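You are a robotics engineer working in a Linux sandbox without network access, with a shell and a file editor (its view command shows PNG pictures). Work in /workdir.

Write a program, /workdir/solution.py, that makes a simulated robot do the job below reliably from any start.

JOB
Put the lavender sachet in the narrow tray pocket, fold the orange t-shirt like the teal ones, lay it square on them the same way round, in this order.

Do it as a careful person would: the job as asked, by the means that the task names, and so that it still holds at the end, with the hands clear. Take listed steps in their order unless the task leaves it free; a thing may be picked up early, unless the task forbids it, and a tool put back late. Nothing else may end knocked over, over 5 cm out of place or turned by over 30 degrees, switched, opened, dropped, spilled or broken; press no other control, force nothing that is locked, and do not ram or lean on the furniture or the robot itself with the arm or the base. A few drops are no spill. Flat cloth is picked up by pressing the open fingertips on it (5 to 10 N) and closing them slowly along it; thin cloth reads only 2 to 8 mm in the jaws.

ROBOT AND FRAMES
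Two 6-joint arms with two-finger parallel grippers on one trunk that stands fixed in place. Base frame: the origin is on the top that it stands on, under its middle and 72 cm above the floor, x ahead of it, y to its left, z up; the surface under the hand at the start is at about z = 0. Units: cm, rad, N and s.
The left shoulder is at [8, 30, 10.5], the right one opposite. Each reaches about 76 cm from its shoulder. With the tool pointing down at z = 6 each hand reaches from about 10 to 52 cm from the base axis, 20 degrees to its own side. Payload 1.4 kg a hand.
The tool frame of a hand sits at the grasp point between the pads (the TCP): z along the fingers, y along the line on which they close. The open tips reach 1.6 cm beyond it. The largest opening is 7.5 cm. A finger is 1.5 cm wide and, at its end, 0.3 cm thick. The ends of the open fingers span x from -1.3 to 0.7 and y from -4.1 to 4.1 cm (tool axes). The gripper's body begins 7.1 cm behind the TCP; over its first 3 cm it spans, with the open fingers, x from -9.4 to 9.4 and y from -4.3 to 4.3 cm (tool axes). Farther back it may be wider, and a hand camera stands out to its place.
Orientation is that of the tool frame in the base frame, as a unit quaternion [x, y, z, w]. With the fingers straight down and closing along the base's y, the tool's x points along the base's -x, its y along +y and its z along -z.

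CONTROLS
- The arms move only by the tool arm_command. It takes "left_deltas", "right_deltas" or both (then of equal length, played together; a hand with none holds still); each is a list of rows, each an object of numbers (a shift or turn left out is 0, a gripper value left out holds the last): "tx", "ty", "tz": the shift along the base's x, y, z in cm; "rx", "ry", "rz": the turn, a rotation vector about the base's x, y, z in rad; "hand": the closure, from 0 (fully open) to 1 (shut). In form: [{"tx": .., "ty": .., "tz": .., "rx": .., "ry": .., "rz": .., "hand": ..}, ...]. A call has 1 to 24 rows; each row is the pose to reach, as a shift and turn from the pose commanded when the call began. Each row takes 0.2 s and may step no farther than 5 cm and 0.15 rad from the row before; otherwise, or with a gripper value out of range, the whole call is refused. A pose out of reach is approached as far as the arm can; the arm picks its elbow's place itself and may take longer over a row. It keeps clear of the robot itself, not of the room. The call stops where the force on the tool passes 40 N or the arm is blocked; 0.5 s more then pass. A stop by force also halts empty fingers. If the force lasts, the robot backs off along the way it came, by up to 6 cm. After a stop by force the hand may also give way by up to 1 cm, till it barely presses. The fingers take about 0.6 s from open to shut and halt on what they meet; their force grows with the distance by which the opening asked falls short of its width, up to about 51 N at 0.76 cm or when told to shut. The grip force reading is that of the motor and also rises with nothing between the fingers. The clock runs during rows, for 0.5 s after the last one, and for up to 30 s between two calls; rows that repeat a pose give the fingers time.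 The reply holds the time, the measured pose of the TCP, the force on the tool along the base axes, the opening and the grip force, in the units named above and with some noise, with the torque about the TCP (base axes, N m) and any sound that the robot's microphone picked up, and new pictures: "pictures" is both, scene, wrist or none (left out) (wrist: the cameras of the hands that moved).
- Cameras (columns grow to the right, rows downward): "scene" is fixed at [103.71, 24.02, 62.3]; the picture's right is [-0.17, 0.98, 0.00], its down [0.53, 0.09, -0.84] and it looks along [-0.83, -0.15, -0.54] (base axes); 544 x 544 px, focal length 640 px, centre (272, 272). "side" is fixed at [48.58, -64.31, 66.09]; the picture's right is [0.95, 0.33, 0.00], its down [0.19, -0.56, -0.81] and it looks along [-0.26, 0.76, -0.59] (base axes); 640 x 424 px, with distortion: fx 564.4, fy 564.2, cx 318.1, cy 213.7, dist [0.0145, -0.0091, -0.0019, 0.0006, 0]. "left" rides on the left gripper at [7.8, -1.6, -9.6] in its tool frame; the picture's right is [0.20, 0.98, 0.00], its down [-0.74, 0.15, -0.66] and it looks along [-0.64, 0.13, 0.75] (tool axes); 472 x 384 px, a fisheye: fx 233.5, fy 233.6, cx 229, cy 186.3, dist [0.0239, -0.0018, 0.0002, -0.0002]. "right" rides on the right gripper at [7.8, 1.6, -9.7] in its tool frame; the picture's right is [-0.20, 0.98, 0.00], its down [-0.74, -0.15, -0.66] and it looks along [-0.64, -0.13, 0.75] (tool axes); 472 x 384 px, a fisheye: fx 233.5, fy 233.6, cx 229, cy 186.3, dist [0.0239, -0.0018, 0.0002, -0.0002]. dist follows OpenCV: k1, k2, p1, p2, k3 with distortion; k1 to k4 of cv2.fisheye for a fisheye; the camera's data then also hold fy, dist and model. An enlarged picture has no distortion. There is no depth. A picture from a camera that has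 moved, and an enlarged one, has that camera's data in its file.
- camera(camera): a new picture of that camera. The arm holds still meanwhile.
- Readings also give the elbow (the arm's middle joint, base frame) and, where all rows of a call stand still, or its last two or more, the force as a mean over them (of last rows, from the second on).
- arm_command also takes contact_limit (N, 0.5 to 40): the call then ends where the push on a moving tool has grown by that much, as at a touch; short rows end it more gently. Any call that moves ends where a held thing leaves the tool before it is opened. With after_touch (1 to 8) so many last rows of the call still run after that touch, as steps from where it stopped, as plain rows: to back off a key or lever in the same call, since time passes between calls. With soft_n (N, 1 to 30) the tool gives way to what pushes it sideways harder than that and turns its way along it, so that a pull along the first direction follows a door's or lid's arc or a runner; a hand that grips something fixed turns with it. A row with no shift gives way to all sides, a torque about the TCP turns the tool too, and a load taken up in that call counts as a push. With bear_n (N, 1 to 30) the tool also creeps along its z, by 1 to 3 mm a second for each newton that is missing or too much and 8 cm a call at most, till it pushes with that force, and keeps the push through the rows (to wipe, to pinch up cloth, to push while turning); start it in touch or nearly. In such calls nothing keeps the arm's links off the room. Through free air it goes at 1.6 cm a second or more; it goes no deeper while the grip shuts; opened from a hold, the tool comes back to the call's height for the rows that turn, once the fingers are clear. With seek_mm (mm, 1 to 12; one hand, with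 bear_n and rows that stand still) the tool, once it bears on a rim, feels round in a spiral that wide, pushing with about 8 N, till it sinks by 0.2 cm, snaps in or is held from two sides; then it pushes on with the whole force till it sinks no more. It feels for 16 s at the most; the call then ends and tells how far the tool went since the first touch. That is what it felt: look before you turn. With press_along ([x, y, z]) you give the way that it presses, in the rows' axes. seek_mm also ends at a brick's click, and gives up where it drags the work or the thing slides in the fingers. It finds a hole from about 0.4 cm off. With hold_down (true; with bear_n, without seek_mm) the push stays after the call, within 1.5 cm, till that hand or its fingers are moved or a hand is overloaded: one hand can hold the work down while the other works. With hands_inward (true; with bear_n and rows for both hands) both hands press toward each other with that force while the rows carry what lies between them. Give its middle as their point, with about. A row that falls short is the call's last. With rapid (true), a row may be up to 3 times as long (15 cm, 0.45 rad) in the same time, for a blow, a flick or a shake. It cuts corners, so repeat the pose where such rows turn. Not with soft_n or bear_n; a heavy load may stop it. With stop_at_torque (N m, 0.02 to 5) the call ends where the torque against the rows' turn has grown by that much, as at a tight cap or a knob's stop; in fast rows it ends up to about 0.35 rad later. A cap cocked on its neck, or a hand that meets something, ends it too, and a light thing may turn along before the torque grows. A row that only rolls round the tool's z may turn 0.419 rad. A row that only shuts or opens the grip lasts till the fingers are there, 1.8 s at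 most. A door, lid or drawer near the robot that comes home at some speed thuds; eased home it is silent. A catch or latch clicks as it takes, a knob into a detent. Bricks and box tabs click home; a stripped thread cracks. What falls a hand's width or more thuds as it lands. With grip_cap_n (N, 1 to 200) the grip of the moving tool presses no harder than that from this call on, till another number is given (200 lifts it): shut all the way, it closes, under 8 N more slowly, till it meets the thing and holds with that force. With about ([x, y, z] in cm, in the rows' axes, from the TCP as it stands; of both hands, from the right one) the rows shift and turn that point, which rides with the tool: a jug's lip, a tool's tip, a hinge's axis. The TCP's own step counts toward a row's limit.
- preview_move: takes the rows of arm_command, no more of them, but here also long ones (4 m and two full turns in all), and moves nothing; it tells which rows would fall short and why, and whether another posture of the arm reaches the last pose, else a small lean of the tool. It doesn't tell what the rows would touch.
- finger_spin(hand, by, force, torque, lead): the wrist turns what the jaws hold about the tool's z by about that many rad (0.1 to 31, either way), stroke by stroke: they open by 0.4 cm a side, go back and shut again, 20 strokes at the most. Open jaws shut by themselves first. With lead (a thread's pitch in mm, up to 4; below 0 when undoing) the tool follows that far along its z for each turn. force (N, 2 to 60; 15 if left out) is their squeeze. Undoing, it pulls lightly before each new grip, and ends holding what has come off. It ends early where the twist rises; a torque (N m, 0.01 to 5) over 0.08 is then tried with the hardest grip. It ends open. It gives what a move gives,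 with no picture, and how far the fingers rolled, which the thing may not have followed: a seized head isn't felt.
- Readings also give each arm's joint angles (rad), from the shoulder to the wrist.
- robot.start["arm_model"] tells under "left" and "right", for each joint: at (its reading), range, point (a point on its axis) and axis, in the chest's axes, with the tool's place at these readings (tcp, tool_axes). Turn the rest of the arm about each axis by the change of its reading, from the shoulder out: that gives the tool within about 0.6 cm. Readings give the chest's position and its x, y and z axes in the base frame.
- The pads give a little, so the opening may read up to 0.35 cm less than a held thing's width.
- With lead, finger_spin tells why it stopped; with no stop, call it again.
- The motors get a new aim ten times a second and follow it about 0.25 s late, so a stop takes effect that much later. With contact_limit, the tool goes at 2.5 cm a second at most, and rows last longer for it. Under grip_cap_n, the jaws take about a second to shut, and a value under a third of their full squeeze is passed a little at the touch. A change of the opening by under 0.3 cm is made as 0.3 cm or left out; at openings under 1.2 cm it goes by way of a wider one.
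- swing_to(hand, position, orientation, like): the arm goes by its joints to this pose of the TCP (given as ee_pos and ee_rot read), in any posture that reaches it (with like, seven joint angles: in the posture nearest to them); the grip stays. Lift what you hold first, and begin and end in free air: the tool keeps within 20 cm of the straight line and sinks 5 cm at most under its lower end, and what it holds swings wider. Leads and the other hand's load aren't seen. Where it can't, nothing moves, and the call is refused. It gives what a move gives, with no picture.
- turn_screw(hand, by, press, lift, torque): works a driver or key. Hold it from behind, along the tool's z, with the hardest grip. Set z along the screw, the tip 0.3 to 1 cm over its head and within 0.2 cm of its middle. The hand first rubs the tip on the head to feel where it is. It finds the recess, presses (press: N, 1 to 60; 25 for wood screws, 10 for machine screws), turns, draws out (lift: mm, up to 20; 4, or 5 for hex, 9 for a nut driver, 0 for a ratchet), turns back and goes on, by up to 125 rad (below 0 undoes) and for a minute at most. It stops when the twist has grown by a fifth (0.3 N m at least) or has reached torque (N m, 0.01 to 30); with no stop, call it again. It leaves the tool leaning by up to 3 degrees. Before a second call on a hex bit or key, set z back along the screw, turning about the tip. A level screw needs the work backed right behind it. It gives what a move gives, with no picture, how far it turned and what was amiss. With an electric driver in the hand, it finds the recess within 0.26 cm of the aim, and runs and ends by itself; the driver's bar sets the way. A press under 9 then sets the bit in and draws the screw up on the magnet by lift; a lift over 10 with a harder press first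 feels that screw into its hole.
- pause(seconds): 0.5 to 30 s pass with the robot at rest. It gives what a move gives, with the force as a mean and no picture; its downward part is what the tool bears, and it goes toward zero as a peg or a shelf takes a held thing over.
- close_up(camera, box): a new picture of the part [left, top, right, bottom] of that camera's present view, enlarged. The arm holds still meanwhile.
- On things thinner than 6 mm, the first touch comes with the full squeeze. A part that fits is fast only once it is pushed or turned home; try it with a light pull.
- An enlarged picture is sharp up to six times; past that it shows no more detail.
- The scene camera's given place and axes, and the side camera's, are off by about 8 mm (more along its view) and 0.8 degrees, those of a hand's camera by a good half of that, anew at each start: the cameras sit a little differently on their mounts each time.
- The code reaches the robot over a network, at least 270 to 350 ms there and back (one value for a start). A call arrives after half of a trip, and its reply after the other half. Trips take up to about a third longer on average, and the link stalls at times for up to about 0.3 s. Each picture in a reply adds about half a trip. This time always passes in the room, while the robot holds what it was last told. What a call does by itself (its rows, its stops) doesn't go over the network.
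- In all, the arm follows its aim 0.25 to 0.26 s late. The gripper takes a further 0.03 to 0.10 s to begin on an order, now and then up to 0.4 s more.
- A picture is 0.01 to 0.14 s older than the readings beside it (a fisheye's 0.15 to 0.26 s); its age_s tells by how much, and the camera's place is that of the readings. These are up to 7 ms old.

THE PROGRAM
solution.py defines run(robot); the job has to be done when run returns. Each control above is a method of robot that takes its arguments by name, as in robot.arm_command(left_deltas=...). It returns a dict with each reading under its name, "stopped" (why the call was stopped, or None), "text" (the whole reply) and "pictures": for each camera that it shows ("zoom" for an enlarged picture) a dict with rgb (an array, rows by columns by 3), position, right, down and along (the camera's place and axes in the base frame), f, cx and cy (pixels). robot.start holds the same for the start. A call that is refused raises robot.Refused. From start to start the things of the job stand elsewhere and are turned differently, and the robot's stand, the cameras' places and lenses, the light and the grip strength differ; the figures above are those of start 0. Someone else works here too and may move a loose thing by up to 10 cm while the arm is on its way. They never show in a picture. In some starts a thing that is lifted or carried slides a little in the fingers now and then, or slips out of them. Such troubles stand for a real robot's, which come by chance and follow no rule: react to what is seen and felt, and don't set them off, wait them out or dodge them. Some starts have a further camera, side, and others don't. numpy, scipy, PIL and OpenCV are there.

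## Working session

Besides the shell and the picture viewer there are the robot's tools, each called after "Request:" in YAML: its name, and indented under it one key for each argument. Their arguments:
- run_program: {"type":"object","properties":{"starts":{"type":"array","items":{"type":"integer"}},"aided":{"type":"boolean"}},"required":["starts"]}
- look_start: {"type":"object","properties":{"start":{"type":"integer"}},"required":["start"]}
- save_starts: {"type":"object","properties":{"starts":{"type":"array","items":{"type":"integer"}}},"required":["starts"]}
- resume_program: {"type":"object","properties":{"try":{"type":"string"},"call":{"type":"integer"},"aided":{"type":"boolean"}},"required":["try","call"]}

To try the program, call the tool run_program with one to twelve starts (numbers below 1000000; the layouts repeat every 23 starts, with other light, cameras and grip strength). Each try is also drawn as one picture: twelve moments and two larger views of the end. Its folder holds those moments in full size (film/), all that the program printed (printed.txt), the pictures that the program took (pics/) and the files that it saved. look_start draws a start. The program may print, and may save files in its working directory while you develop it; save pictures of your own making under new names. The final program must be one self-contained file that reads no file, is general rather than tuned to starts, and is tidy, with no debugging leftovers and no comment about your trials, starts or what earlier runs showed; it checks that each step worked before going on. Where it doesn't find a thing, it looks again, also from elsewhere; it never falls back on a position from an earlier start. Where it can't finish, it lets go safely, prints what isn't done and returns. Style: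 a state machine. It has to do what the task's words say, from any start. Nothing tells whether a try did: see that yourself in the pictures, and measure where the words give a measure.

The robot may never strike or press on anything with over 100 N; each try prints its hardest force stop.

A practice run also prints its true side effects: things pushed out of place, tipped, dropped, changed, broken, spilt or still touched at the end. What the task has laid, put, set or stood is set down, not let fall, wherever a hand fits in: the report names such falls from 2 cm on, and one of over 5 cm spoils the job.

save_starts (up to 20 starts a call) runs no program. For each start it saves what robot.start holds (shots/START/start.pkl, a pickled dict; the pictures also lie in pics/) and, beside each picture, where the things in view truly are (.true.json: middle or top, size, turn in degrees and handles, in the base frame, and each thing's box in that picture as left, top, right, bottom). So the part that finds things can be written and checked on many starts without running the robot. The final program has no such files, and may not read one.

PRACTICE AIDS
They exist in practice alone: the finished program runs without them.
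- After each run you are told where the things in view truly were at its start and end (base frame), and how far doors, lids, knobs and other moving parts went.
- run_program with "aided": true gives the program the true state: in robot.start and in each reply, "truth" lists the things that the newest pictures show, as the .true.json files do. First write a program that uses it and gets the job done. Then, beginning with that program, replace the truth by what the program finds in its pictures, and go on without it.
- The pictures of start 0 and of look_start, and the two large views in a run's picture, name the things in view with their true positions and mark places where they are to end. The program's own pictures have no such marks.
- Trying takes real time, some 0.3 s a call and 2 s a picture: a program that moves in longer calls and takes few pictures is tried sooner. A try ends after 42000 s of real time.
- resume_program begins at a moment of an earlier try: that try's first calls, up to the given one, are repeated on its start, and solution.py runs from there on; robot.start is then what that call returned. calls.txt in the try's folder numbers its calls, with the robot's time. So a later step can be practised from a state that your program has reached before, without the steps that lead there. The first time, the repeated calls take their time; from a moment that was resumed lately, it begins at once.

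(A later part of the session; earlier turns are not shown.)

```bash
cd /workdir && ls && md5sum solution.py final_041.py && wc -l src/* && cat src/d_job.py
```

```text
ax.py
ax2.py
ax3.py
build.sh
chk.py
chk2.py
dev
fend.py
fin.py
fin2.py
final_039.py
final_041.py
ftop.py
ga.py
gw.py
hd.py
hf.py
hg.py
hs.py
hs2.py
lat.py
mont.py
pics
pk.py
pk2.py
prof.py
pull.py
runs
sa.py
seq.py
sf.py
sfs.py
sh.py
sheet.py
sheet2.py
shg.py
shots
slv.py
solution.py
src
src_014
src_015
src_016
src_017
src_018
src_021
src_024
src_025
src_027
src_028
src_029
src_030
src_031
src_032
src_033
src_033b
src_035
src_037
src_038
src_039
src_039pre
src_041
st3.py
start0
stick.py
strip.py
t_top.py
tk.py
top.py
top40.py
zs.py
zs2.py
dd6834856075f034ba9ba3920def864a  solution.py
dd6834856075f034ba9ba3920def864a  final_041.py
  272 src/a_kin.py
  108 src/b_arms.py
  307 src/c_see.py
  807 src/d_job.py
 1494 total


# ---------------------------------------------------------------- handling cloth

PILE, TRAY, POCKET_FLOOR = (22.9, 18.9, 4.8), (33.6, 24.0, 2.4), 0.6
SHIRT_LENGTH, COLLAR, OVERHANG, LEEWAY = 42.8, 5.3, 3.2, 2.5
LEVEL_REACH = 55.0
HOVER, THINNEST_HOLD, FIRM_HOLD, ALL_LAYERS = 4.8, 0.08, 0.13, 0.55
AHEAD = np.array([1.0, 0.0])

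# Paths of a fold, as shares of its length and of its height.
ROUND = tuple(((1 - math.cos(a)) / 2, math.sin(a)) for a in np.arange(1, 7) * math.pi / 6)
HIGH = ((0.07, 0.38), (0.25, 0.73), (0.45, 1.0), (0.65, 1.0), (0.8, 0.9), (0.92, 0.45), (1.0, 0.0))

# Where the folded shirt is patted, from the middle of the pile: first all over, last along its thick sides.
FIRST_PATS = ((7.5, 5), (7.5, 0), (7.5, -5), (3.5, -5), (3.5, 5), (-0.5, 5), (-0.5, -5), (-4.5, -5), (-4.5, 5),
              (1.5, 0), (5.5, 4), (5.5, -4), (8.5, -5.5), (8.5, 5.5))
LAST_PATS = ((7.5, -5), (4, -5.5), (4, 5.5), (7.5, 5), (0.5, 5.5), (-3, 5.5), (-7, 5.5), (-7, -5.5), (-3, -5.5), (0.5, -5.5))


def first_workable(plan, choices):
    """The first of several choices for which `plan` finds a way."""
    for choice in choices[:-1]:
        try:
            plan(choice)
            return choice
        except Trouble:
            continue
    return choices[-1]


class Grip:
    """A corner or edge of the shirt and the way to take it: the inner finger lands `bite` from it, along `inward`.

    While the jaws shut, the hand's dip grows by `rock`, which keeps the outer finger down at the cloth's edge.
    """

    def __init__(self, point, outward, inward, corner=False, offset=0.0, bite=3.3, opening=4.0, doubt=4.0, rock=0.0, **attitude):
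        self.point, self.outward, self.inward = point, unit(outward), unit(inward)
        self.corner, self.offset, self.bite, self.opening, self.doubt, self.rock = corner, offset, bite, opening, doubt, rock
        self.attitudes = attitudes(self.inward, **attitude)

    def inside(self, depth):
        return self.point + self.offset + depth * self.inward

    def middle(self):
        return self.inside(self.bite - self.opening / 2)

    def find(self, outline, reach):
        if self.corner:
            return outline.corner(self.outward, self.point, reach)
        return outline.edge(self.point, self.outward, reach)


class Handling:
    """Looking at the shirt, taking hold of it and letting it go."""

    def __init__(self, robot):
        self.arms = Arms(robot)
        self.eyes = Eyes(self.arms)
        self.lane, self.table, self.tray = 0.0, None, None

    def outline(self, *views):
        outline = Outline()
        for view in views:
            outline.add(view, self.table)
        return outline

    def parked(self, hand):
        p = [26, self.lane + SIDE[hand] * 26, 19]
        return To(p, tool(0.3 * azimuth(hand, p)))

    def park(self):
        """Takes the hands out of the fixed camera's view of the work."""
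        step = {hand: self.parked(hand) for hand in HANDS}
        if any(norm(step[hand].p - self.arms.aim[hand][0]) > 0.1 for hand in HANDS):
            apart = self.shifted(HANDS, lambda hand: [9, 3 * SIDE[hand]], 2)
            self.arms.move(*first_workable(self.arms.plan, [[step], [apart, step]]))

    def tour(self, z):
        """Views of the table from the hands, one place after another."""
        for hand, y in (('left', 40), ('left', 22), ('left', 4), ('right', -14), ('right', -32)):
            for x in (46, 32):
                above = To([x, y, 15], tool(azimuth(hand, [x, y])), WIDE_OPEN)
                self.arms.move({hand: above, OTHER[hand]: self.parked(OTHER[hand])}, look=True)
                yield self.eyes.hand(hand, z)

    def search(self, name, find, z):
        """Looks with the hands for a thing that the fixed camera doesn't show."""
        found = next(filter(None, map(find, self.tour(z))), None)
        if found is None:
            raise Trouble(f'the {name} is not in sight')
        return found

    def scene_outline(self, z):
        """The outline in the fixed camera's picture, sharpened by an enlarged one."""
        outline = self.outline(self.eyes.scene(z))
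        if outline.cloth.any():
            outline.add(self.eyes.scene(z, grown(outline.cloth, 6 * SCALE)), self.table)
        return outline

    def hand_view(self, hand, near, z, radius=9):
        """The newest view from a hand; where glare hides the colours around `near`, an enlarged one of that part."""
        view, around = self.eyes.hand(hand, z), norm(GRID - near) < radius
        return view if view.glare(around) < 0.25 else self.eyes.hand(hand, z, around & view.seen)

    def overview(self, z=0.3):
        self.park()
        outline = self.scene_outline(z)
        if area(outline.cloth) < 100:
            outline = self.outline(*self.tour(z))
        if area(outline.cloth) < 100:
            raise Trouble('the shirt is not in sight')
        return outline

    def abreast(self, x, span, z, R=None, rows=1):
        """A step that holds the hands side by side over the lane."""
        places = {hand: [x, self.lane + SIDE[hand] * span / 2, z] for hand in HANDS}
        return {hand: To(p, R[hand] if R else tool(azimuth(hand, p)), rows=rows) for hand, p in places.items()}

    def shifted(self, hands, level, up, jaws=None, rows=1):
        """A step that shifts hands from where they are now; `level` gives each hand's shift along the table."""
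        return {hand: To(off_base(hand, self.arms.aim[hand][0] + at(level(hand), up)), None, jaws, rows) for hand in hands}

    def look_closely(self, hand, grip, z=0.2, farther=0.0):
        """Moves a grip to where the hand's camera sees it, if that is within its doubt or `farther` beyond."""
        reach, outline = grip.doubt + farther, self.outline(self.hand_view(hand, grip.point, z))
        found = grip.find(outline, reach + 1)
        if found is not None and norm(found - grip.point) < reach:
            grip.point = found
        return outline

    def keep_off_tray(self, grip, margin):
        """Shifts a grip whose outer finger would come within `margin` of the tray's wall."""
        finger = grip.inside(grip.bite - grip.opening)
        if self.tray.covers(finger, TRAY, margin):
            grip.offset = grip.offset - (self.tray.t(finger) + TRAY[1] / 2 + margin) * self.tray.across

    def pinch_attitudes(self, grips):
        return self.arms.choose({hand: ([at(grip.middle(), z) for z in (-0.5, HOVER)], *grip.attitudes) for hand, grip in grips.items()})

    def approach(self, step):
        """Comes down to a step from above, and takes pictures there."""
        self.arms.move({hand: to._replace(p=off_base(hand, to.p + 3 * UP)) for hand, to in step.items()}, step, look=True)

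    def pinch(self, grips, press=0.7):
        """Takes the grips, a dict by hand, pressing the open fingertips on the cloth and closing them along it.

        The hands' cameras correct the grips, and a hand that closes on nothing looks and tries again, with a deeper bite.
        """
        arms, R = self.arms, self.pinch_attitudes(grips)
        for hand, grip in grips.items():
            grip.inward = unit(R[hand][:2, 1] * np.sign(R[hand][:2, 1] @ grip.inward))
        empty = grips

        def step(z, opening=1.0, rows=1):
            rocked = opening * (1 - attempt / 3)
            return {hand: To(at(grip.middle(), z), lean(R[hand], grip.inward, -rocked * grip.rock), opening * grip.opening, rows)
                    for hand, grip in empty.items()}

        for attempt in range(3):
            if attempt:
                arms.move(step(0.8, rows=4), step(HOVER), look=True)
            else:
                self.approach(step(HOVER))
            for hand, grip in empty.items():
                self.look_closely(hand, grip, farther=3.0 * attempt)
                self.keep_off_tray(grip, 0.9 + 0.8 * attempt)
            self.shut(step(2.2, rows=2), step(-press, rows=3), step(-press - 0.1),
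                      step(-press - 0.4 - 0.3 * attempt, 0, 5), step(-0.9, 0, 2))
            empty = {hand: grip for hand, grip in grips.items() if arms.width(hand) < FIRM_HOLD}
            if not empty:
                return
            for grip in empty.values():
                grip.bite, grip.opening = grip.bite + 1.0, min(grip.opening + 1.0, WIDE_OPEN)
        raise Trouble('the fingers close on nothing')

    def shut(self, *steps):
        """Plays steps that end with shut jaws; cloth that escapes a finger on the way doesn't end them."""
        try:
            self.arms.move(*steps)
        except Slipped:
            self.arms.move(steps[-1], steps[-1])

    def gather(self, grips):
        """Takes a stack of layers by its sides: the inner fingers hold it down and the outer ones push its edges up to them.

        Returns the outlines that the hands saw just before.
        """
        R = self.pinch_attitudes(grips)

        def step(closure, z, rows=1):
            poses = {}
            for hand, grip in grips.items():
                opening, leant = (1 - closure) * grip.opening, lean(R[hand], grip.inward, closure * grip.rock)
                to_inner = leant[:, 1] * np.sign(leant[:2, 1] @ grip.inward) * opening / 2
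                middle = grip.inside(grip.bite - 0.8 * closure) - to_inner[:2]
                poses[hand] = To(at(middle, z + abs(to_inner[2])), leant, opening, rows)
            return poses

        self.approach(step(0, HOVER))
        outlines = [self.look_closely(hand, grip, 0.8) for hand, grip in grips.items()]
        self.shut(step(0, 2.5, 2), step(0, -0.4, 3), step(0, -0.5), step(0.5, -0.5, 4), step(1, -0.3, 4), step(1, -0.2, 2))
        return outlines

    def withdraw(self, grips, frame):
        """Opens hands that have gathered the sides of a stack, and draws them out past its edges, which spreads them again."""
        def step(share, up, rows):
            return self.shifted(grips, lambda hand: SIDE[hand] * share * (grips[hand].bite + 0.5) * frame.across, up, 3.0, rows)

        self.arms.move(step(0.25, 0.6, 4), step(1.0, 2.2, 4), step(1.15, 8, 2))

    def swing_over(self, landings, path, height, stride=3.0):
        """Carries the hands along a path to their landings, a dict of hand -> (position, orientation)."""
        steps = [{} for _ in path]
        for hand, (p, R) in landings.items():
            start, R_start = at(self.arms.aim[hand][0], 0.2), self.arms.aim[hand][1]
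            for i, (share, rise) in enumerate(path):
                turned = turn((i + 1) / len(path) * turn_between(R_start, R))
                steps[i][hand] = To(start + share * (p - start) + rise * height * UP, turned @ R_start)
        self.carry(*steps, stride=stride)

    def carry(self, *steps, **options):
        """Moves with something in the hands, and checks that it stayed there."""
        holding = [hand for hand in HANDS if self.arms.jaws[hand] == 0]
        self.arms.move(*steps, **options)
        if any(self.arms.width(hand) < THINNEST_HOLD for hand in holding):
            raise Slipped('the fingers have lost their hold')

    def let_go(self, wipes):
        """Opens the hands and draws each along its wipe, which rolls out the pinched tuft, then lifts them."""
        def step(share, up, rows):
            return self.shifted(wipes, lambda hand: share * wipes[hand], up, 2.8, rows)

        self.arms.move(step(0.4, 0.1, 3), step(1.0, 0.3, 2), step(1.25, 7.0, 2))

    @staticmethod
    def touch(frame, s, t, z, jaws, rows=1):
        """A step that brings the left fingertips, pointing down, to a place in a frame."""
        xy = frame.point(s, t)
        return {'left': To(at(xy, z + droop('left', xy)), tool(angle(frame.along)), jaws, rows)}

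    def pat(self, frame, places, z):
        """Pats the cloth down to the height z with open fingers, at places (s, t) in a frame."""
        stroke = (6, 1), (0, 3), (0, 1), (5.5, 2)
        self.arms.move(self.touch(frame, *places[0], z + 9, 3.6),
                       *(self.touch(frame, *place, z + up, 3.6, rows) for place in places for up, rows in stroke))

    def nudge(self, frame, stations, t, z):
        """Pushes in the cloth that reaches out beyond t at these stations along a frame, with the fingertips at the height z."""
        outside = t + 5.2 * np.sign(t)
        stroke = (outside, 2), (t, 4), (t, 1), (outside, 2)
        self.arms.move(self.touch(frame, stations[0], outside, z + 6, 0.6),
                       *(self.touch(frame, s, across, z, 0.6, rows) for s in stations for across, rows in stroke),
                       self.touch(frame, stations[-1], outside, z + 6, 0.6, 2))


# ---------------------------------------------------------------- the job

Part = namedtuple('Part', 'stations held unfolded widest crease follows ahead bite')


class Job(Handling):
    """The state machine. Each state looks, checks what came before, acts, and returns the next state."""

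    MOST_VISITS, MOST_TROUBLES, MOST_SPREADS = 12, 4, 4
    PARTS = (Part((4, 7), 6.5, 15.0, 12.0, 8.2, 0.55, -0.7, 2.5), Part((27, 30, 33), 30, 18.7, 12.0, 8.15, 0.0, 1.1, 2.8))

    def __init__(self, robot):
        super().__init__(robot)
        self.pile = self.pile_middle = self.pocket = self.shirt = self.packet = None
        self.table_edge, self.hem_width = 0.0, 16.5
        self.visits, self.troubles, self.folds, self.misses = Counter(), Counter(), Counter(), Counter()
        self.to_do = ['put the sachet in the pocket', 'fold the t-shirt', 'lay it on the pile']

    def run(self):
        state = self.survey
        while state and self.visits[state] < self.MOST_VISITS and self.troubles[state] < self.MOST_TROUBLES:
            self.visits[state] += 1
            try:
                state = state()
            except Exception as trouble:
                print(f'{state.__name__}: {trouble}')
                self.troubles[state] += 1
                state = self.recover(state)
        self.release_all()
        print('Not done: ' + '; '.join(self.to_do) if self.to_do else 'Done.')

    def done(self, task):
        self.to_do = [other for other in self.to_do if task not in other]

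    def recover(self, state):
        """Lets go, and goes back to the state that looks at how things lie now."""
        self.release_all()
< truncated lines 376-642 >
...clear_of_base(self.lane - span / 2, 12.0))
        ends = self.abreast(near, span, 1.4)
        R = self.arms.choose({hand: ([np.array(ends[hand].p)], *attitudes(0.2 * AHEAD - [0, SIDE[hand]], turned=[SIDE[hand]], firm=0.3))
                              for hand in HANDS})

        def beyond_edge(by, z, rows=1):
            reach = min(farthest_x(hand, self.lane + SIDE[hand] * span / 2, z - up) for hand in HANDS)
            return self.abreast(min(self.table_edge + by, reach), span, z - up, rows=rows)

        self.carry(self.shifted(HANDS, lambda hand: 2 * hem.along, 6.4, rows=2), beyond_edge(-18, 28.5), beyond_edge(-1, 46),
                   beyond_edge(3.5, 44, 2), beyond_edge(4.5, 41.5, 2))
        self.carry(beyond_edge(0, 38.5, 2), self.abreast(near + 19, span, 17.3),
                   self.abreast(near + 6, span, 5.0, R), self.abreast(near, span, 1.4, R, rows=3))
        self.let_go({hand: np.zeros(2) for hand in HANDS})
        return self.check_flat

    def check_flat(self):
        flat = self.measure(self.overview())
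        return self.sight_shirt if flat or self.visits[self.spread_by_hem] >= self.MOST_SPREADS else self.spread_by_hem

    def sight_shirt(self):
        """Lets the hands find the hem's corners and the collar's points, which sets the fixed camera right for the folding."""
        outline, shirt = self.overview(), self.shirt
        corners = self.near_corners(self.overview(0.8))[0]
        places = {hand: off_base(hand, at(corners[hand] + 2 * shirt.along, 5.5)) for hand in HANDS}
        self.approach({hand: To(p, tool(azimuth(hand, p) + 0.9 * SIDE[hand]), WIDE_OPEN) for hand, p in places.items()})
        for hand, seen in corners.items():
            found = self.outline(self.hand_view(hand, seen, 0.8)).corner(unit(SIDE[hand] * shirt.across - 1.2 * shirt.along), seen, 6)
            if found is not None:
                self.eyes.calibrate(seen, found, 0.8, weight=4.0)
                corners[hand] = found
        if self.shows_collar(outline, shirt):
            seen = self.collar_points(outline, shirt)
            found = self.collar_points(self.outline(self.view_of_collar(self.far_end(outline, shirt))), shirt)
            for hand in HANDS:
                if abs((found[hand] - corners[hand]) @ shirt.along - SHIRT_LENGTH) < 3.0:
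                    self.eyes.calibrate(seen[hand], found[hand], 0.3, weight=1.5)
        self.measure(self.overview())
        return self.fold_sides

    # ---- folding

    def half_width(self, outline, hand, stations):
        """How far the shirt reaches out on a hand's side, at most, at these distances from the hem."""
        outward = SIDE[hand] * self.shirt.across
        edges = [outline.edge(self.shirt.point(s) + 15 * outward, outward, reach=11) for s in stations]
        return max((SIDE[hand] * self.shirt.t(edge) for edge in edges if edge is not None), default=None)

    def fold_sides(self):
        """Folds in the next part of a side that still reaches out too far."""
        outline = self.overview(0.8)
        for hand in HANDS:
            for part in self.PARTS:
                reach = self.half_width(outline, hand, part.stations)
                if (reach or part.unfolded * (not self.folds[hand, part])) > part.widest and self.folds[hand, part] < 2:
                    self.folds[hand, part] += 1
                    self.fold_part(hand, part, reach or part.unfolded)
                    return self.fold_sides
        return self.fold_in_half

    def fold_part(self, hand, part, reach):
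        shirt, outward = self.shirt, SIDE[hand] * self.shirt.across
        seen = shirt.point(part.held) + reach * outward
        grip = Grip(seen, outward, -outward, bite=part.bite, opening=part.bite + 0.8)
        self.pinch({hand: grip})
        held = grip.inside(grip.bite)
        crease = part.crease + part.follows * (grip.point - seen) @ outward - 0.4 * np.clip(part.unfolded - 1.2 - reach, 0, 2.5)
        landing = held - 2 * max((held - shirt.origin) @ outward - crease, 1.5) * outward + part.ahead * shirt.along
        height = max(3.2, 0.36 * norm(landing - grip.middle()))
        self.swing_over({hand: (at(landing, 2.3), lean(self.arms.aim[hand][1], outward, 0.45))}, ROUND, height)
        self.let_go({hand: -2.5 * outward})

    def hem_offset(self, outline, frame):
        """How far the hem's middle lies left of a frame's axis, now that the sides are folded in. Notes its width if both sides show."""
        sides = {hand: outline.edge(frame.point(4.5, SIDE[hand] * 8), SIDE[hand] * frame.across, half=2.5) for hand in HANDS}
        sides = {hand: frame.t(side) for hand, side in sides.items() if side is not None}
        if len(sides) == 2:
            self.hem_width = sides['left'] - sides['right']
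        return np.clip(np.mean([t - SIDE[hand] * self.hem_width / 2 for hand, t in sides.items()] or [0.0]), -3.0, 3.0)

    def shoulders(self, outline, collar):
        """For each hand the place on the shoulder's edge that lies just within the side's crease."""
        shirt, points = self.shirt, {}
        for hand, point in collar.items():
            outward = SIDE[hand] * shirt.across
            side = outline.edge(point + 3.2 * outward - 3.5 * shirt.along, outward, 4.5, 1.0)
            beside = 1.5 if side is None else np.clip((side - point) @ outward - 0.8, 0.0, 3.0)
            points[hand] = point + beside * outward - (0.6 + 0.55 * beside) * shirt.along
        return points

    def draw_out(self, collar):
        """Draws the shirt, held at its shoulders, away from the robot: this straightens it and makes room behind its hem.

        `collar` tells how far along the shirt's frame the hands found the collar. Returns the frame at the hem.
        """
        shirt, hem = self.shirt, collar - SHIRT_LENGTH
        within_reach = min(farthest_x(hand, p[1], 3) - 9 - p[0] for hand, (p, _) in self.arms.aim.items())
        by = max(min(22 - shirt.point(hem)[0], within_reach), 2.0)
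        self.carry(self.shifted(HANDS, lambda hand: 0.3 * by * shirt.along, 2.5),
                   self.shifted(HANDS, lambda hand: by * shirt.along, 3.5), stride=2.5)
        drawn = Frame(shirt.point(hem + by), shirt.along)
        middle = drawn.point(0, self.hem_offset(self.scene_outline(1.0), drawn))
        return Frame(middle, drawn.point(SHIRT_LENGTH) - middle)

    def fold_in_half(self):
        """Takes the shoulders, with the flaps on them, and lays the collar just beyond the hem."""
        hem, outline = self.shirt.point(0, self.hem_offset(self.overview(1.0), self.shirt)), self.overview(0.5)
        collar = self.collar_points(outline, self.shirt)
        neck = (collar['left'] + collar['right']) / 2
        shirt = self.shirt = Frame(hem, neck - hem)
        shoulders, back, outward = self.shoulders(outline, collar), -shirt.along, {hand: SIDE[hand] * shirt.across for hand in HANDS}
        grips = first_workable(self.pinch_attitudes, [
            {hand: Grip(shoulders[hand], shirt.along, back - 0.55 * outward[hand], offset=deeper * back, bite=4.0, opening=5.2, doubt=2.5,
                        rock=0.8 * dip, dip=dip, tilt=0.4, turned=[SIDE[hand]]) for hand in HANDS}
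            for dip, deeper in ((0.3, 0), (0.15, 0), (0.15, 1), (0.05, 1), (0.05, 2), (0.05, 3))])
        self.pinch(grips, press=1.3)
        found = {hand: shirt.s(neck + grip.point - shoulders[hand]) for hand, grip in grips.items()}
        below_neck = {hand: found[hand] - shirt.s(grip.middle()) for hand, grip in grips.items()}
        beside = {hand: shirt.t(grip.middle()) + 0.25 * SIDE[hand] for hand, grip in grips.items()}
        shirt = self.shirt = self.draw_out(np.mean(list(found.values())))
        landings = {hand: at(shirt.point(below_neck[hand] - OVERHANG, beside[hand]), 3.0) for hand in HANDS}

        def landing_attitudes(wipes):
            return self.arms.choose({hand: ([p, p + at(2.6 * wipes[hand], 0.6), p + at(2 * shirt.along, 4)],
                                            *attitudes(wipes[hand], 0.4, -0.2, True, [SIDE[hand]])) for hand, p in landings.items()})

        def step(along_wipe, up):
            return self.shifted(HANDS, lambda hand: along_wipe * wipes[hand], up, 3.4, 3)

        wipes = first_workable(landing_attitudes, [{hand: size * unit(back + out * outward[hand]) for hand in HANDS}
                                                   for size in (1.0, 0.4) for out in (0.15, -0.2, -0.6)])
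        R = landing_attitudes(wipes)
        self.swing_over({hand: (landings[hand], R[hand]) for hand in HANDS}, HIGH, 15.5, stride=3.5)
        self.arms.move(step(0.8, 0.1), step(2.6, 0.6), step(3.0, 7.5))
        return self.check_fold

    @staticmethod
    def extents(frame, points):
        """The near, far, right and left bounds of points in a frame."""
        if not len(points):
            raise Trouble("the folded shirt doesn't show")
        return (*np.percentile(frame.s(points), [0.5, 99]), *np.percentile(frame.t(points), [0.7, 99.3]))

    def squared(self, frame, points):
        """The frame, turned a little so that its box around the points is smallest."""
        def turned(by):
            return Frame(frame.origin, heading(angle(frame.along) + by))

        def cost(by):
            length, width = (np.ptp(np.percentile(v, [2, 98])) for v in (turned(by).s(points), turned(by).t(points)))
            return math.log(length * width) + 0.6 * by ** 2

        return turned(min(np.arange(-0.25, 0.251, 0.01), key=cost))

    def check_fold(self):
        """Turns the shirt's frame square to the folded shirt, and shifts it if the hem can't be where it was left."""
        self.packet = GRID[largest(self.overview(1.3).cloth)]
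        near, far, right, left = self.extents(self.shirt, self.packet)
        if far - near > 36:
            return self.fold_in_half
        if not 17 < far - near < 28:
            raise Trouble('the shirt is not folded in half')
        shirt = self.squared(self.shirt, self.packet)
        _, far, right, left = self.extents(shirt, self.packet)
        middle = (right + left) / 2
        self.shirt = Frame(shirt.point(np.clip(0, far - 21.5, far - 16.5), np.clip(0, middle - 1.5, middle + 1.5)), shirt.along)
        self.done('fold')
        return self.stack

    # ---- onto the pile

    def side_grip(self, hand, held, side):
        """The grip on a side of the folded shirt whose inner finger lands well within the lowest layer; after a miss, farther in."""
        inner = np.clip(self.hem_width, 15, 17.5) / 2 - 4.6 - 1.2 * min(self.misses[hand], 2)
        outward, bite = SIDE[hand] * self.shirt.across, np.clip(side - inner, 4.0, 6.6)
        return Grip(self.shirt.point(held) + side * outward, outward, -outward, offset=-max(side - inner - bite, 0) * outward, bite=bite,
                    opening=min(bite + 1.4, WIDE_OPEN), doubt=3.0, rock=0.25, dip=0.2, loose=True, turned=[SIDE[hand]], firm=2.0)

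    def stack(self):
        """Lifts the folded shirt by the sides of its open end, lays it on the pile, the fold first, and draws it square."""
        self.find_pile()
        arms, shirt = self.arms, self.shirt
        near, far, right, left = self.extents(shirt, self.packet)
        held = np.clip(near + 8.0, 4.4, 5.9) + 0.8 * self.troubles[self.stack]
        sides = self.extents(shirt, self.packet[abs(shirt.s(self.packet) - held) < 1.5])[:1:-1]
        grips = {hand: self.side_grip(hand, held, abs(t)) for hand, t in zip(HANDS, sides)}
        close_views = [shirt.s(GRID[largest(outline.cloth)]) for outline in self.gather(grips) if area(outline.cloth) > 100]
        missed = [hand for hand in HANDS if arms.width(hand) < ALL_LAYERS]
        if missed:
            self.misses.update(missed)
            arms.move(self.shifted(HANDS, lambda hand: np.zeros(2), 1.2))
            self.withdraw(grips, shirt)
            raise Trouble('the fingers missed some layers of the folded shirt')
        near = np.mean([near] + [np.clip(np.percentile(s, 0.3), near - 2, near + 2) for s in close_views])
        fingers = [grip.inside(grip.bite) for grip in grips.values()]
        start, half_span = Frame(np.mean(fingers, 0), shirt.along), norm(fingers[0] - fingers[1]) / 2 + 1.1
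        end = Frame(self.pile.point(held + 0.5 - (near + far + PILE[0]) / 2, -0.35 * (right + left)),
                    heading(angle(self.pile.along) - 0.02 - 0.0022 * self.pile.origin[1]))
        hang, top = far - held, PILE[2]
        R_start = {hand: lean(arms.aim[hand][1], grip.inward, 0.1) for hand, grip in grips.items()}

        def step(frame, s, z, rows=1, pitch=0.0):
            turned = turn(at(pitch * frame.across, 0)) @ turn([0, 0, angle(frame.along) - angle(start.along)])
            places = {hand: frame.point(s, SIDE[hand] * half_span) for hand in HANDS}
            return {hand: To(at(xy, z + droop(hand, xy)), turned @ R_start[hand], rows=rows) for hand, xy in places.items()}

        self.carry(step(start, 0.7, 4, 3), step(start, 0.3 * hang, 0.65 * hang), stride=3.0)
        self.carry(step(start, hang - 5, top + hang + 1.2), step(end, hang - 4.5, top + hang + 1.2), stride=3.2)
        self.carry(step(end, hang - 4.5, top + hang - 0.3, 2), step(end, hang - 5.5, top + 0.7 * hang), step(end, 5, top + 6.3, 1, 0.6),
                   step(end, 2.4, top + 4, 2, 0.6), step(end, 0, top + 2, 5, 0.35), stride=2.8)
        self.withdraw(grips, end)
        return self.smooth

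    def smooth(self):
        """Pats the shirt flat on the pile, nudges in any flaring corner of its fold, and pats it again."""
        self.park()
        self.pat(self.pile_middle, FIRST_PATS, PILE[2] + 0.5)
        for side in (1, -1):
            self.nudge(self.pile_middle, (9.0, 6.0), side * (PILE[1] / 2 - 0.3), PILE[2] + 1.0)
        self.pat(self.pile_middle, LAST_PATS, PILE[2] + 0.5)
        return self.check_stack

    def lies_square(self, view):
        """Whether the shirt in a view has the pile's size and place."""
        cloth = view.shirt(self.table | self.pile_middle.covers(GRID, PILE, 2.0))
        if cloth is None or area(cloth) < 200:
            return False
        bounds = np.reshape(self.extents(self.pile_middle, GRID[cloth]), (2, 2))
        return max(*abs(np.ptp(bounds, axis=1) - PILE[:2]), *abs(bounds.mean(1))) < LEEWAY

    def views_of_pile(self):
        """The pile as the left hand sees it from above, then as the fixed camera sees it."""
        middle, z = self.pile_middle, PILE[2] + 1.5
        self.arms.move({'left': To(at(middle.point(0, 2.5), 20), tool(angle(middle.along) - 1.5), WIDE_OPEN)}, look=True)
        yield self.eyes.hand('left', z)
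        self.park()
        yield self.eyes.scene(z - 0.5, Frame(middle.point(0, -5), middle.along).covers(GRID, PILE, 10.0))

    def check_stack(self):
        """Ends the job; it counts as done if a view shows the shirt square on the pile."""
        if any(map(self.lies_square, self.views_of_pile())):
            self.done('pile')
        return None


def run(robot):
    Job(robot).run()
```

```bash
cd /workdir && sed -n 275,552p src/d_job.py
```

```text
    def run(self):
        state = self.survey
        while state and self.visits[state] < self.MOST_VISITS and self.troubles[state] < self.MOST_TROUBLES:
            self.visits[state] += 1
            try:
                state = state()
            except Exception as trouble:
                print(f'{state.__name__}: {trouble}')
                self.troubles[state] += 1
                state = self.recover(state)
        self.release_all()
        print('Not done: ' + '; '.join(self.to_do) if self.to_do else 'Done.')

    def done(self, task):
        self.to_do = [other for other in self.to_do if task not in other]

    def recover(self, state):
        """Lets go, and goes back to the state that looks at how things lie now."""
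        self.release_all()
        self.eyes.forget()
        return {self.spread_by_sleeves: self.take_first_sleeve, self.spread_by_hem: self.check_flat, self.check_flat: self.spread_by_hem,
                self.sight_shirt: self.fold_sides, self.fold_in_half: self.check_fold, self.stack: self.check_fold,
                self.smooth: self.check_stack}.get(state, state)

    def release_all(self):
        """Sets down what the hands hold and takes them out of the way; a step that fails is tried again."""
        for step in (self.set_down, self.open_hands, self.lift_hands, self.park):
            for _ in range(3):
                try:
                    step()
                    break
                except Trouble as trouble:
                    print(f'letting go: {trouble}')

    def set_down(self):
        arms = self.arms
        raised = [hand for hand in HANDS if arms.jaws[hand] == 0 and arms.width(hand) >= THINNEST_HOLD and arms.aim[hand][0][2] > 3.5]
        if raised:
            too_near_tray = max(arms.aim[hand][0][1] for hand in raised) - self.lane - 14
            if too_near_tray > 0 and self.table is not None:
                arms.move(self.shifted(raised, lambda hand: np.zeros(2), 3), self.shifted(raised, lambda hand: [0, -too_near_tray], 3))
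            arms.move({hand: To(at(arms.aim[hand][0], 2 + arms.space.height(arms.aim[hand][0][:2]))) for hand in raised})

    def open_hands(self):
        arms = self.arms
        shut = {hand: p for hand, (p, _) in arms.aim.items() if arms.jaws[hand] < 2.5}
        if shut:
            arms.move({hand: To(at(p, max(p[2] + 0.3, 1.0)), None, arms.width(hand) + 2.8, 3) for hand, p in shut.items()}, grip_cap_n=200)

    def lift_hands(self):
        low = [hand for hand in HANDS if self.arms.aim[hand][0][2] < 8]
        if low:
            self.arms.move(self.shifted(low, lambda hand: np.zeros(2), 7))

    # ---- the pile and the sachet

    def survey(self):
        self.find_pile()
        self.find_pocket()
        self.lane = min(np.clip(self.beside_pile(36), -14, 3), self.beside_pile(33))
        return self.stow_sachet

    def beside_pile(self, by):
        return self.pile.point(-8)[1] - by

    def find_pile(self):
        """Finds the pile and the way it is turned with the fixed camera, then its exact place with the left hand's camera."""
        self.park()
        seen = self.eyes.scene(3.8).pile()
        self.set_pile(Frame(seen.point(-1.5), seen.along) if seen else self.search('teal pile', View.pile, 3.8))
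        for _ in range(2):
            self.arms.move({'left': To(at(self.pile.point(-5), 9), tool(angle(self.pile.along)), WIDE_OPEN)}, look=True)
            close, tips = self.eyes.hand('left', 3.8).pile(), self.arms.pose('left')[0][:2]
            if close is None:
                raise Trouble("the teal pile doesn't show from close by")
            before, under_tips = self.pile, Frame(tips, self.pile.along)
            self.set_pile(Frame(under_tips.point(0.6 - close.s(tips), -0.3 - close.t(tips)), before.along))
            if norm(before.origin - self.pile.origin) < 2.5:
                break
        if seen:
            self.eyes.calibrate(seen.point(-1.5), self.pile.origin, 3.8)

    def set_pile(self, pile):
        """Takes the frame at the pile's far edge; the tray and its pocket lie around it."""
        self.pile = pile
        self.pile_middle, self.tray = (Frame(pile.point(ahead - PILE[0] / 2), pile.along) for ahead in (0.0, 3.2))
        self.pocket = Frame(pile.point(4.95), pile.along)
        self.arms.space.blocks, self.arms.space.wall = [(self.tray, TRAY), (self.pile_middle, PILE)], self.tray.origin[1] + 26

    def find_pocket(self):
        """Looks down into the pocket, with the hand turned as it will be with the sachet."""
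        place = self.pocket.origin
        self.arms.move({'left': To(at(place, 9), tool(self.sachet_yaw(place, self.pocket.across)), WIDE_OPEN)},
                       {'left': To(at(place, 6), rows=2)}, look=True)
        self.pocket = self.eyes.hand('left', TRAY[2]).pocket(self.pocket) or self.pocket

    def find_sachet(self):
        self.park()
        return self.eyes.scene(1.3).sachet() or self.search('sachet', View.sachet, 1.3)

    @staticmethod
    def sachet_yaw(xy, along):
        """The yaw at which the left hand closes across a sachet lying at xy."""
        return angle(along * np.sign(along @ heading(azimuth('left', xy) - 0.3)))

    def line_up(self, sachet):
        """Brings the left hand over the sachet, turned to close across it, and follows it if it lies elsewhere by now."""
        for _ in range(4):
            aimed, hover = sachet, 5.4 + self.arms.space.height(sachet.origin)
            self.arms.move({'left': To(at(aimed.origin, hover + 3), tool(self.sachet_yaw(aimed.origin, aimed.along)), WIDE_OPEN)},
                           {'left': To(at(aimed.origin, hover), rows=2)}, look=True)
            sachet = self.eyes.hand('left', 1.4).sachet()
            if sachet is None:
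                break
            if norm(sachet.origin - aimed.origin) < 1.4 and abs(sachet.along @ aimed.across) < 0.3:
                return sachet
        raise Trouble('the sachet is no longer where it was seen')

    def nearer_place(self, xy):
        """A place clear of the tray, toward the left arm from xy, at which that hand can point down."""
        places = [xy - by * heading(azimuth('left', xy) + swerve) for swerve in (0, 0.2, 0.4, 0.6) for by in range(2, 17)]
        return min([xy] + [p for p in places if not self.tray.covers(p, TRAY, 4.5)],
                   key=lambda p: max(norm(p - BASE['left']), 50) + 0.2 * norm(p - xy))

    def rake(self, sachet, place):
        """Lowers the fingers behind the sachet and draws it to a place."""
        out = unit(sachet.origin - place)
        behind = (3.1 * abs(out @ sachet.along) + 2.0 * abs(out @ sachet.across)) * out

        def step(xy, z, rows=1):
            return {'left': To(at(xy, z), tool(azimuth('left', xy)), 3.0, rows)}

        start, end = sachet.origin + behind + 2.8 * out, place + behind + 0.8 * out
        self.arms.move(step(sachet.origin, 7), step(start, 6), step(start, 0.3, 5), step(end, 0.0, 10), step(end + 2 * out, 8, 3))

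    def stow_sachet(self):
        """Takes the sachet across its width and sets it down in the pocket. After a miss, the fingers reach lower."""
        arms, seen, misses = self.arms, self.find_sachet(), min(self.troubles[self.stow_sachet], 2)
        sachet = self.line_up(seen)
        if self.in_pocket(sachet):
            return self.sachet_stowed()
        nearer = self.nearer_place(sachet.origin)
        if norm(sachet.origin - BASE['left']) > max(LEVEL_REACH - 2 * misses, norm(nearer - BASE['left']) + 2.5):
            self.rake(sachet, nearer)
            return self.stow_sachet
        if norm(sachet.origin - seen.origin) < 2.5:
            self.eyes.calibrate(seen.origin, sachet.origin, 1.3, weight=0.5)
        low = 0.7 - 1.5 * max(abs(arms.aim['left'][1][2, 1]) - 0.15, 0) - 0.4 * misses
        arms.move({'left': To(at(sachet.origin, arms.aim['left'][0][2] - 1), rows=2)}, {'left': To(at(sachet.origin, low), rows=5)})
        arms.move({'left': To(jaws=0)}, grip_cap_n=12)
        width = arms.width('left')
        if not 1.7 < width < 4.8:
            arms.move({'left': To(jaws=WIDE_OPEN, rows=3)}, {'left': To(at(sachet.origin, 9))})
            raise Trouble('the fingers missed the sachet')
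        self.set_in_pocket(width)
        return self.check_sachet

    def set_in_pocket(self, width):
        """Carries the sachet, which is this wide, low over the tray's wall and sets it down on the pocket's floor."""
        arms, place, gate = self.arms, self.pocket.origin, self.pocket.point(1.5, -11)
        (start, R), gripped_at = arms.aim['left'], np.clip(arms.pose('left')[0][2], 0.7, 1.5)
        first_yaw, final_yaw, high = angle(-R[:, 0]), self.sachet_yaw(place, self.pocket.across), gripped_at + 3.7
        self.carry({'left': To(at(start, high), rows=2)}, {'left': To(at(gate, high), tool((first_yaw + final_yaw) / 2))},
                   {'left': To(at(place, high), tool(final_yaw))}, stride=3.0)
        # A hand that stops too high has met a wall of the pocket.
        for shift in (0.0, 0.7, -0.7, 1.4, -1.4, 0.0):
            place = self.pocket.point(shift)
            arms.move({'left': To(at(arms.aim['left'][0], high), rows=2)}, {'left': To(at(place, high), rows=2)},
                      {'left': To(at(place, 1.3), rows=5)}, {'left': To()})
            if arms.pose('left')[0][2] < max(gripped_at + POCKET_FLOOR, 1.7) + 0.55:
                break
        arms.move({'left': To(jaws=min(width + 1.3, 4.9), rows=3)}, {'left': To(at(place, 6.5), rows=4)},
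                  {'left': To(jaws=WIDE_OPEN, rows=2)}, grip_cap_n=200, look=True)

    def in_pocket(self, sachet):
        return sachet is not None and self.pocket.covers(sachet.origin, (4.0, 16)) and abs(sachet.along @ self.pocket.along) < 0.45

    def check_sachet(self):
        return self.sachet_stowed() if self.in_pocket(self.eyes.hand('left', 1.7).sachet()) else self.stow_sachet

    def sachet_stowed(self):
        self.done('sachet')
        self.park()
        self.find_table()
        return self.take_first_sleeve

    # ---- spreading the shirt

    def find_table(self):
        self.table_edge = self.eyes.scene(0.0).table_edge(self.lane) + 0.4
        x, beside_tray = GRID[..., 0], -self.tray.t(GRID)
        self.table = (9 < x) & (x < self.table_edge - 1.2) & (13 < beside_tray) & (beside_tray < 80)

    def take_first_sleeve(self):
        """Lifts the sleeve that sticks out of the heap toward the tray, which draws the other one out."""
        outline, outward = self.overview(), heading(1.9)
        corner = outline.corner(outward, outline.middle(), 25)
        if corner is None:
            raise Trouble('no sleeve shows')
        inward = unit(self.overview(4.0).middle() - corner) - outward
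        self.pinch({'left': Grip(corner, heading(2.05), inward, corner=True, bite=3.5, doubt=6.0, turned=[-1])})
        y = np.clip(corner[1] + 21, self.lane + 14, self.lane + 22)
        self.carry(self.shifted(['left'], lambda hand: np.zeros(2), 5.4, rows=2), {'left': To([32, y - 5, 16.5], tool(-0.6))},
                   {'left': To([33, y, 28.5], tool(-0.5))})
        return self.spread_by_sleeves

    def spread_by_sleeves(self):
        """Hangs the shirt between its sleeves and lays it down, the hem toward the robot."""
        around = self.arms.aim['left'][0][:2] - [3, 24]
        corner = self.scene_outline(0.3).corner(heading(-1.9), around, 11)
        if corner is None:
            raise Trouble("the second sleeve doesn't show")
        self.pinch({'right': Grip(corner, heading(-2.2), heading(0.8), corner=True, bite=3.4, turned=[1])})
        far = min(55, self.table_edge - 3.5)
        self.carry(self.shifted(['right'], lambda hand: np.zeros(2), 5.4, rows=2),
                   self.abreast(28, 34, 30.5), self.abreast(24, 41, 38.5, rows=4))
        self.carry(self.abreast(30, 41, 27.5), self.abreast(far - 12, 41, 12.5), self.abreast(far, 41, 2.0))
        self.let_go({hand: np.zeros(2) for hand in HANDS})
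        return self.spread_by_hem

    @staticmethod
    def near_corners(outline):
        """The two corners of the shirt that are nearest the robot, and the frame between them."""
        frame = Frame(outline.middle(), AHEAD)
        for _ in range(2):
            corners = {hand: outline.corner(unit(SIDE[hand] * frame.across - 1.2 * frame.along), frame.origin, 40) for hand in HANDS}
            if any(corner is None for corner in corners.values()) or norm(corners['left'] - corners['right']) < 9:
                raise Trouble("the hem's corners don't show")
            frame = Frame((corners['left'] + corners['right']) / 2, left_of(corners['right'] - corners['left']))
        return corners, frame

    @staticmethod
    def far_end(outline, frame):
        if not outline.cloth.any():
            raise Trouble("the collar doesn't show")
        return Frame(frame.point(frame.s(GRID[largest(outline.cloth)]).max() - 1), frame.along)

    def shows_collar(self, outline, frame):
        return outline.seen[self.far_end(outline, frame).covers(GRID, (3.5, 15))].all()

    def view_of_collar(self, far_end):
        hand = 'left' if self.lane > 0 else 'right'
        above = To(at(far_end.origin, 6), tool(angle(far_end.along)), WIDE_OPEN)
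        self.arms.move({hand: above, OTHER[hand]: self.parked(OTHER[hand])}, look=True)
        return self.hand_view(hand, far_end.origin, 0.3)

    def collar_points(self, outline, frame):
        """The two points of the collar, which reach farthest along the frame. A hand looks if they may be out of sight."""
        if not self.shows_collar(outline, frame):
            outline.add(self.view_of_collar(self.far_end(outline, frame)), self.table)
        points = {hand: outline.corner(frame.along, self.far_end(outline, frame).point(0, SIDE[hand] * COLLAR), 4.5) for hand in HANDS}
        if any(point is None for point in points.values()):
            raise Trouble("the collar doesn't show")
        return points

    def measure(self, outline):
        """Sets the spread shirt's frame, from the middle of its hem toward its collar, and tells whether it lies flat."""
        _, hem = self.near_corners(outline)
        sides = [[outline.edge(hem.point(s, SIDE[hand] * 15), SIDE[hand] * hem.across, 6) for hand in HANDS] for s in range(6, 21, 3)]
        sides = np.array([pair for pair in sides if all(edge is not None for edge in pair)])
        if len(sides) < 2:
            raise Trouble("the shirt's sides don't show")
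        waist, width = sides.mean((0, 1)), np.median(norm(sides[:, 0] - sides[:, 1]))
        collar = self.collar_points(outline, Frame(waist, hem.along))
        neck, spread = (collar['left'] + collar['right']) / 2, collar['left'] - collar['right']
        axis = Frame(waist, neck - waist)
        middle = axis.point(axis.s(hem.origin))
        edge = outline.edge(middle, -axis.along, half=6)
        self.shirt = Frame(middle if edge is None else edge, axis.along)
        return width > 27.5 and self.shirt.s(neck) > 39.0 and abs(spread @ axis.along) < 2.6

    def spread_by_hem(self):
        """Hangs the shirt by the corners of its hem and draws it over the table's edge onto the table, the collar last."""
        corners, hem = self.near_corners(self.overview())
        grips = first_workable(self.pinch_attitudes, [
            {hand: Grip(corners[hand], SIDE[hand] * hem.across - hem.along, 0.5 * hem.along - SIDE[hand] * hem.across,
                        corner=True, offset=up * hem.along, doubt=6.0, turned=[SIDE[hand]]) for hand in HANDS}
```

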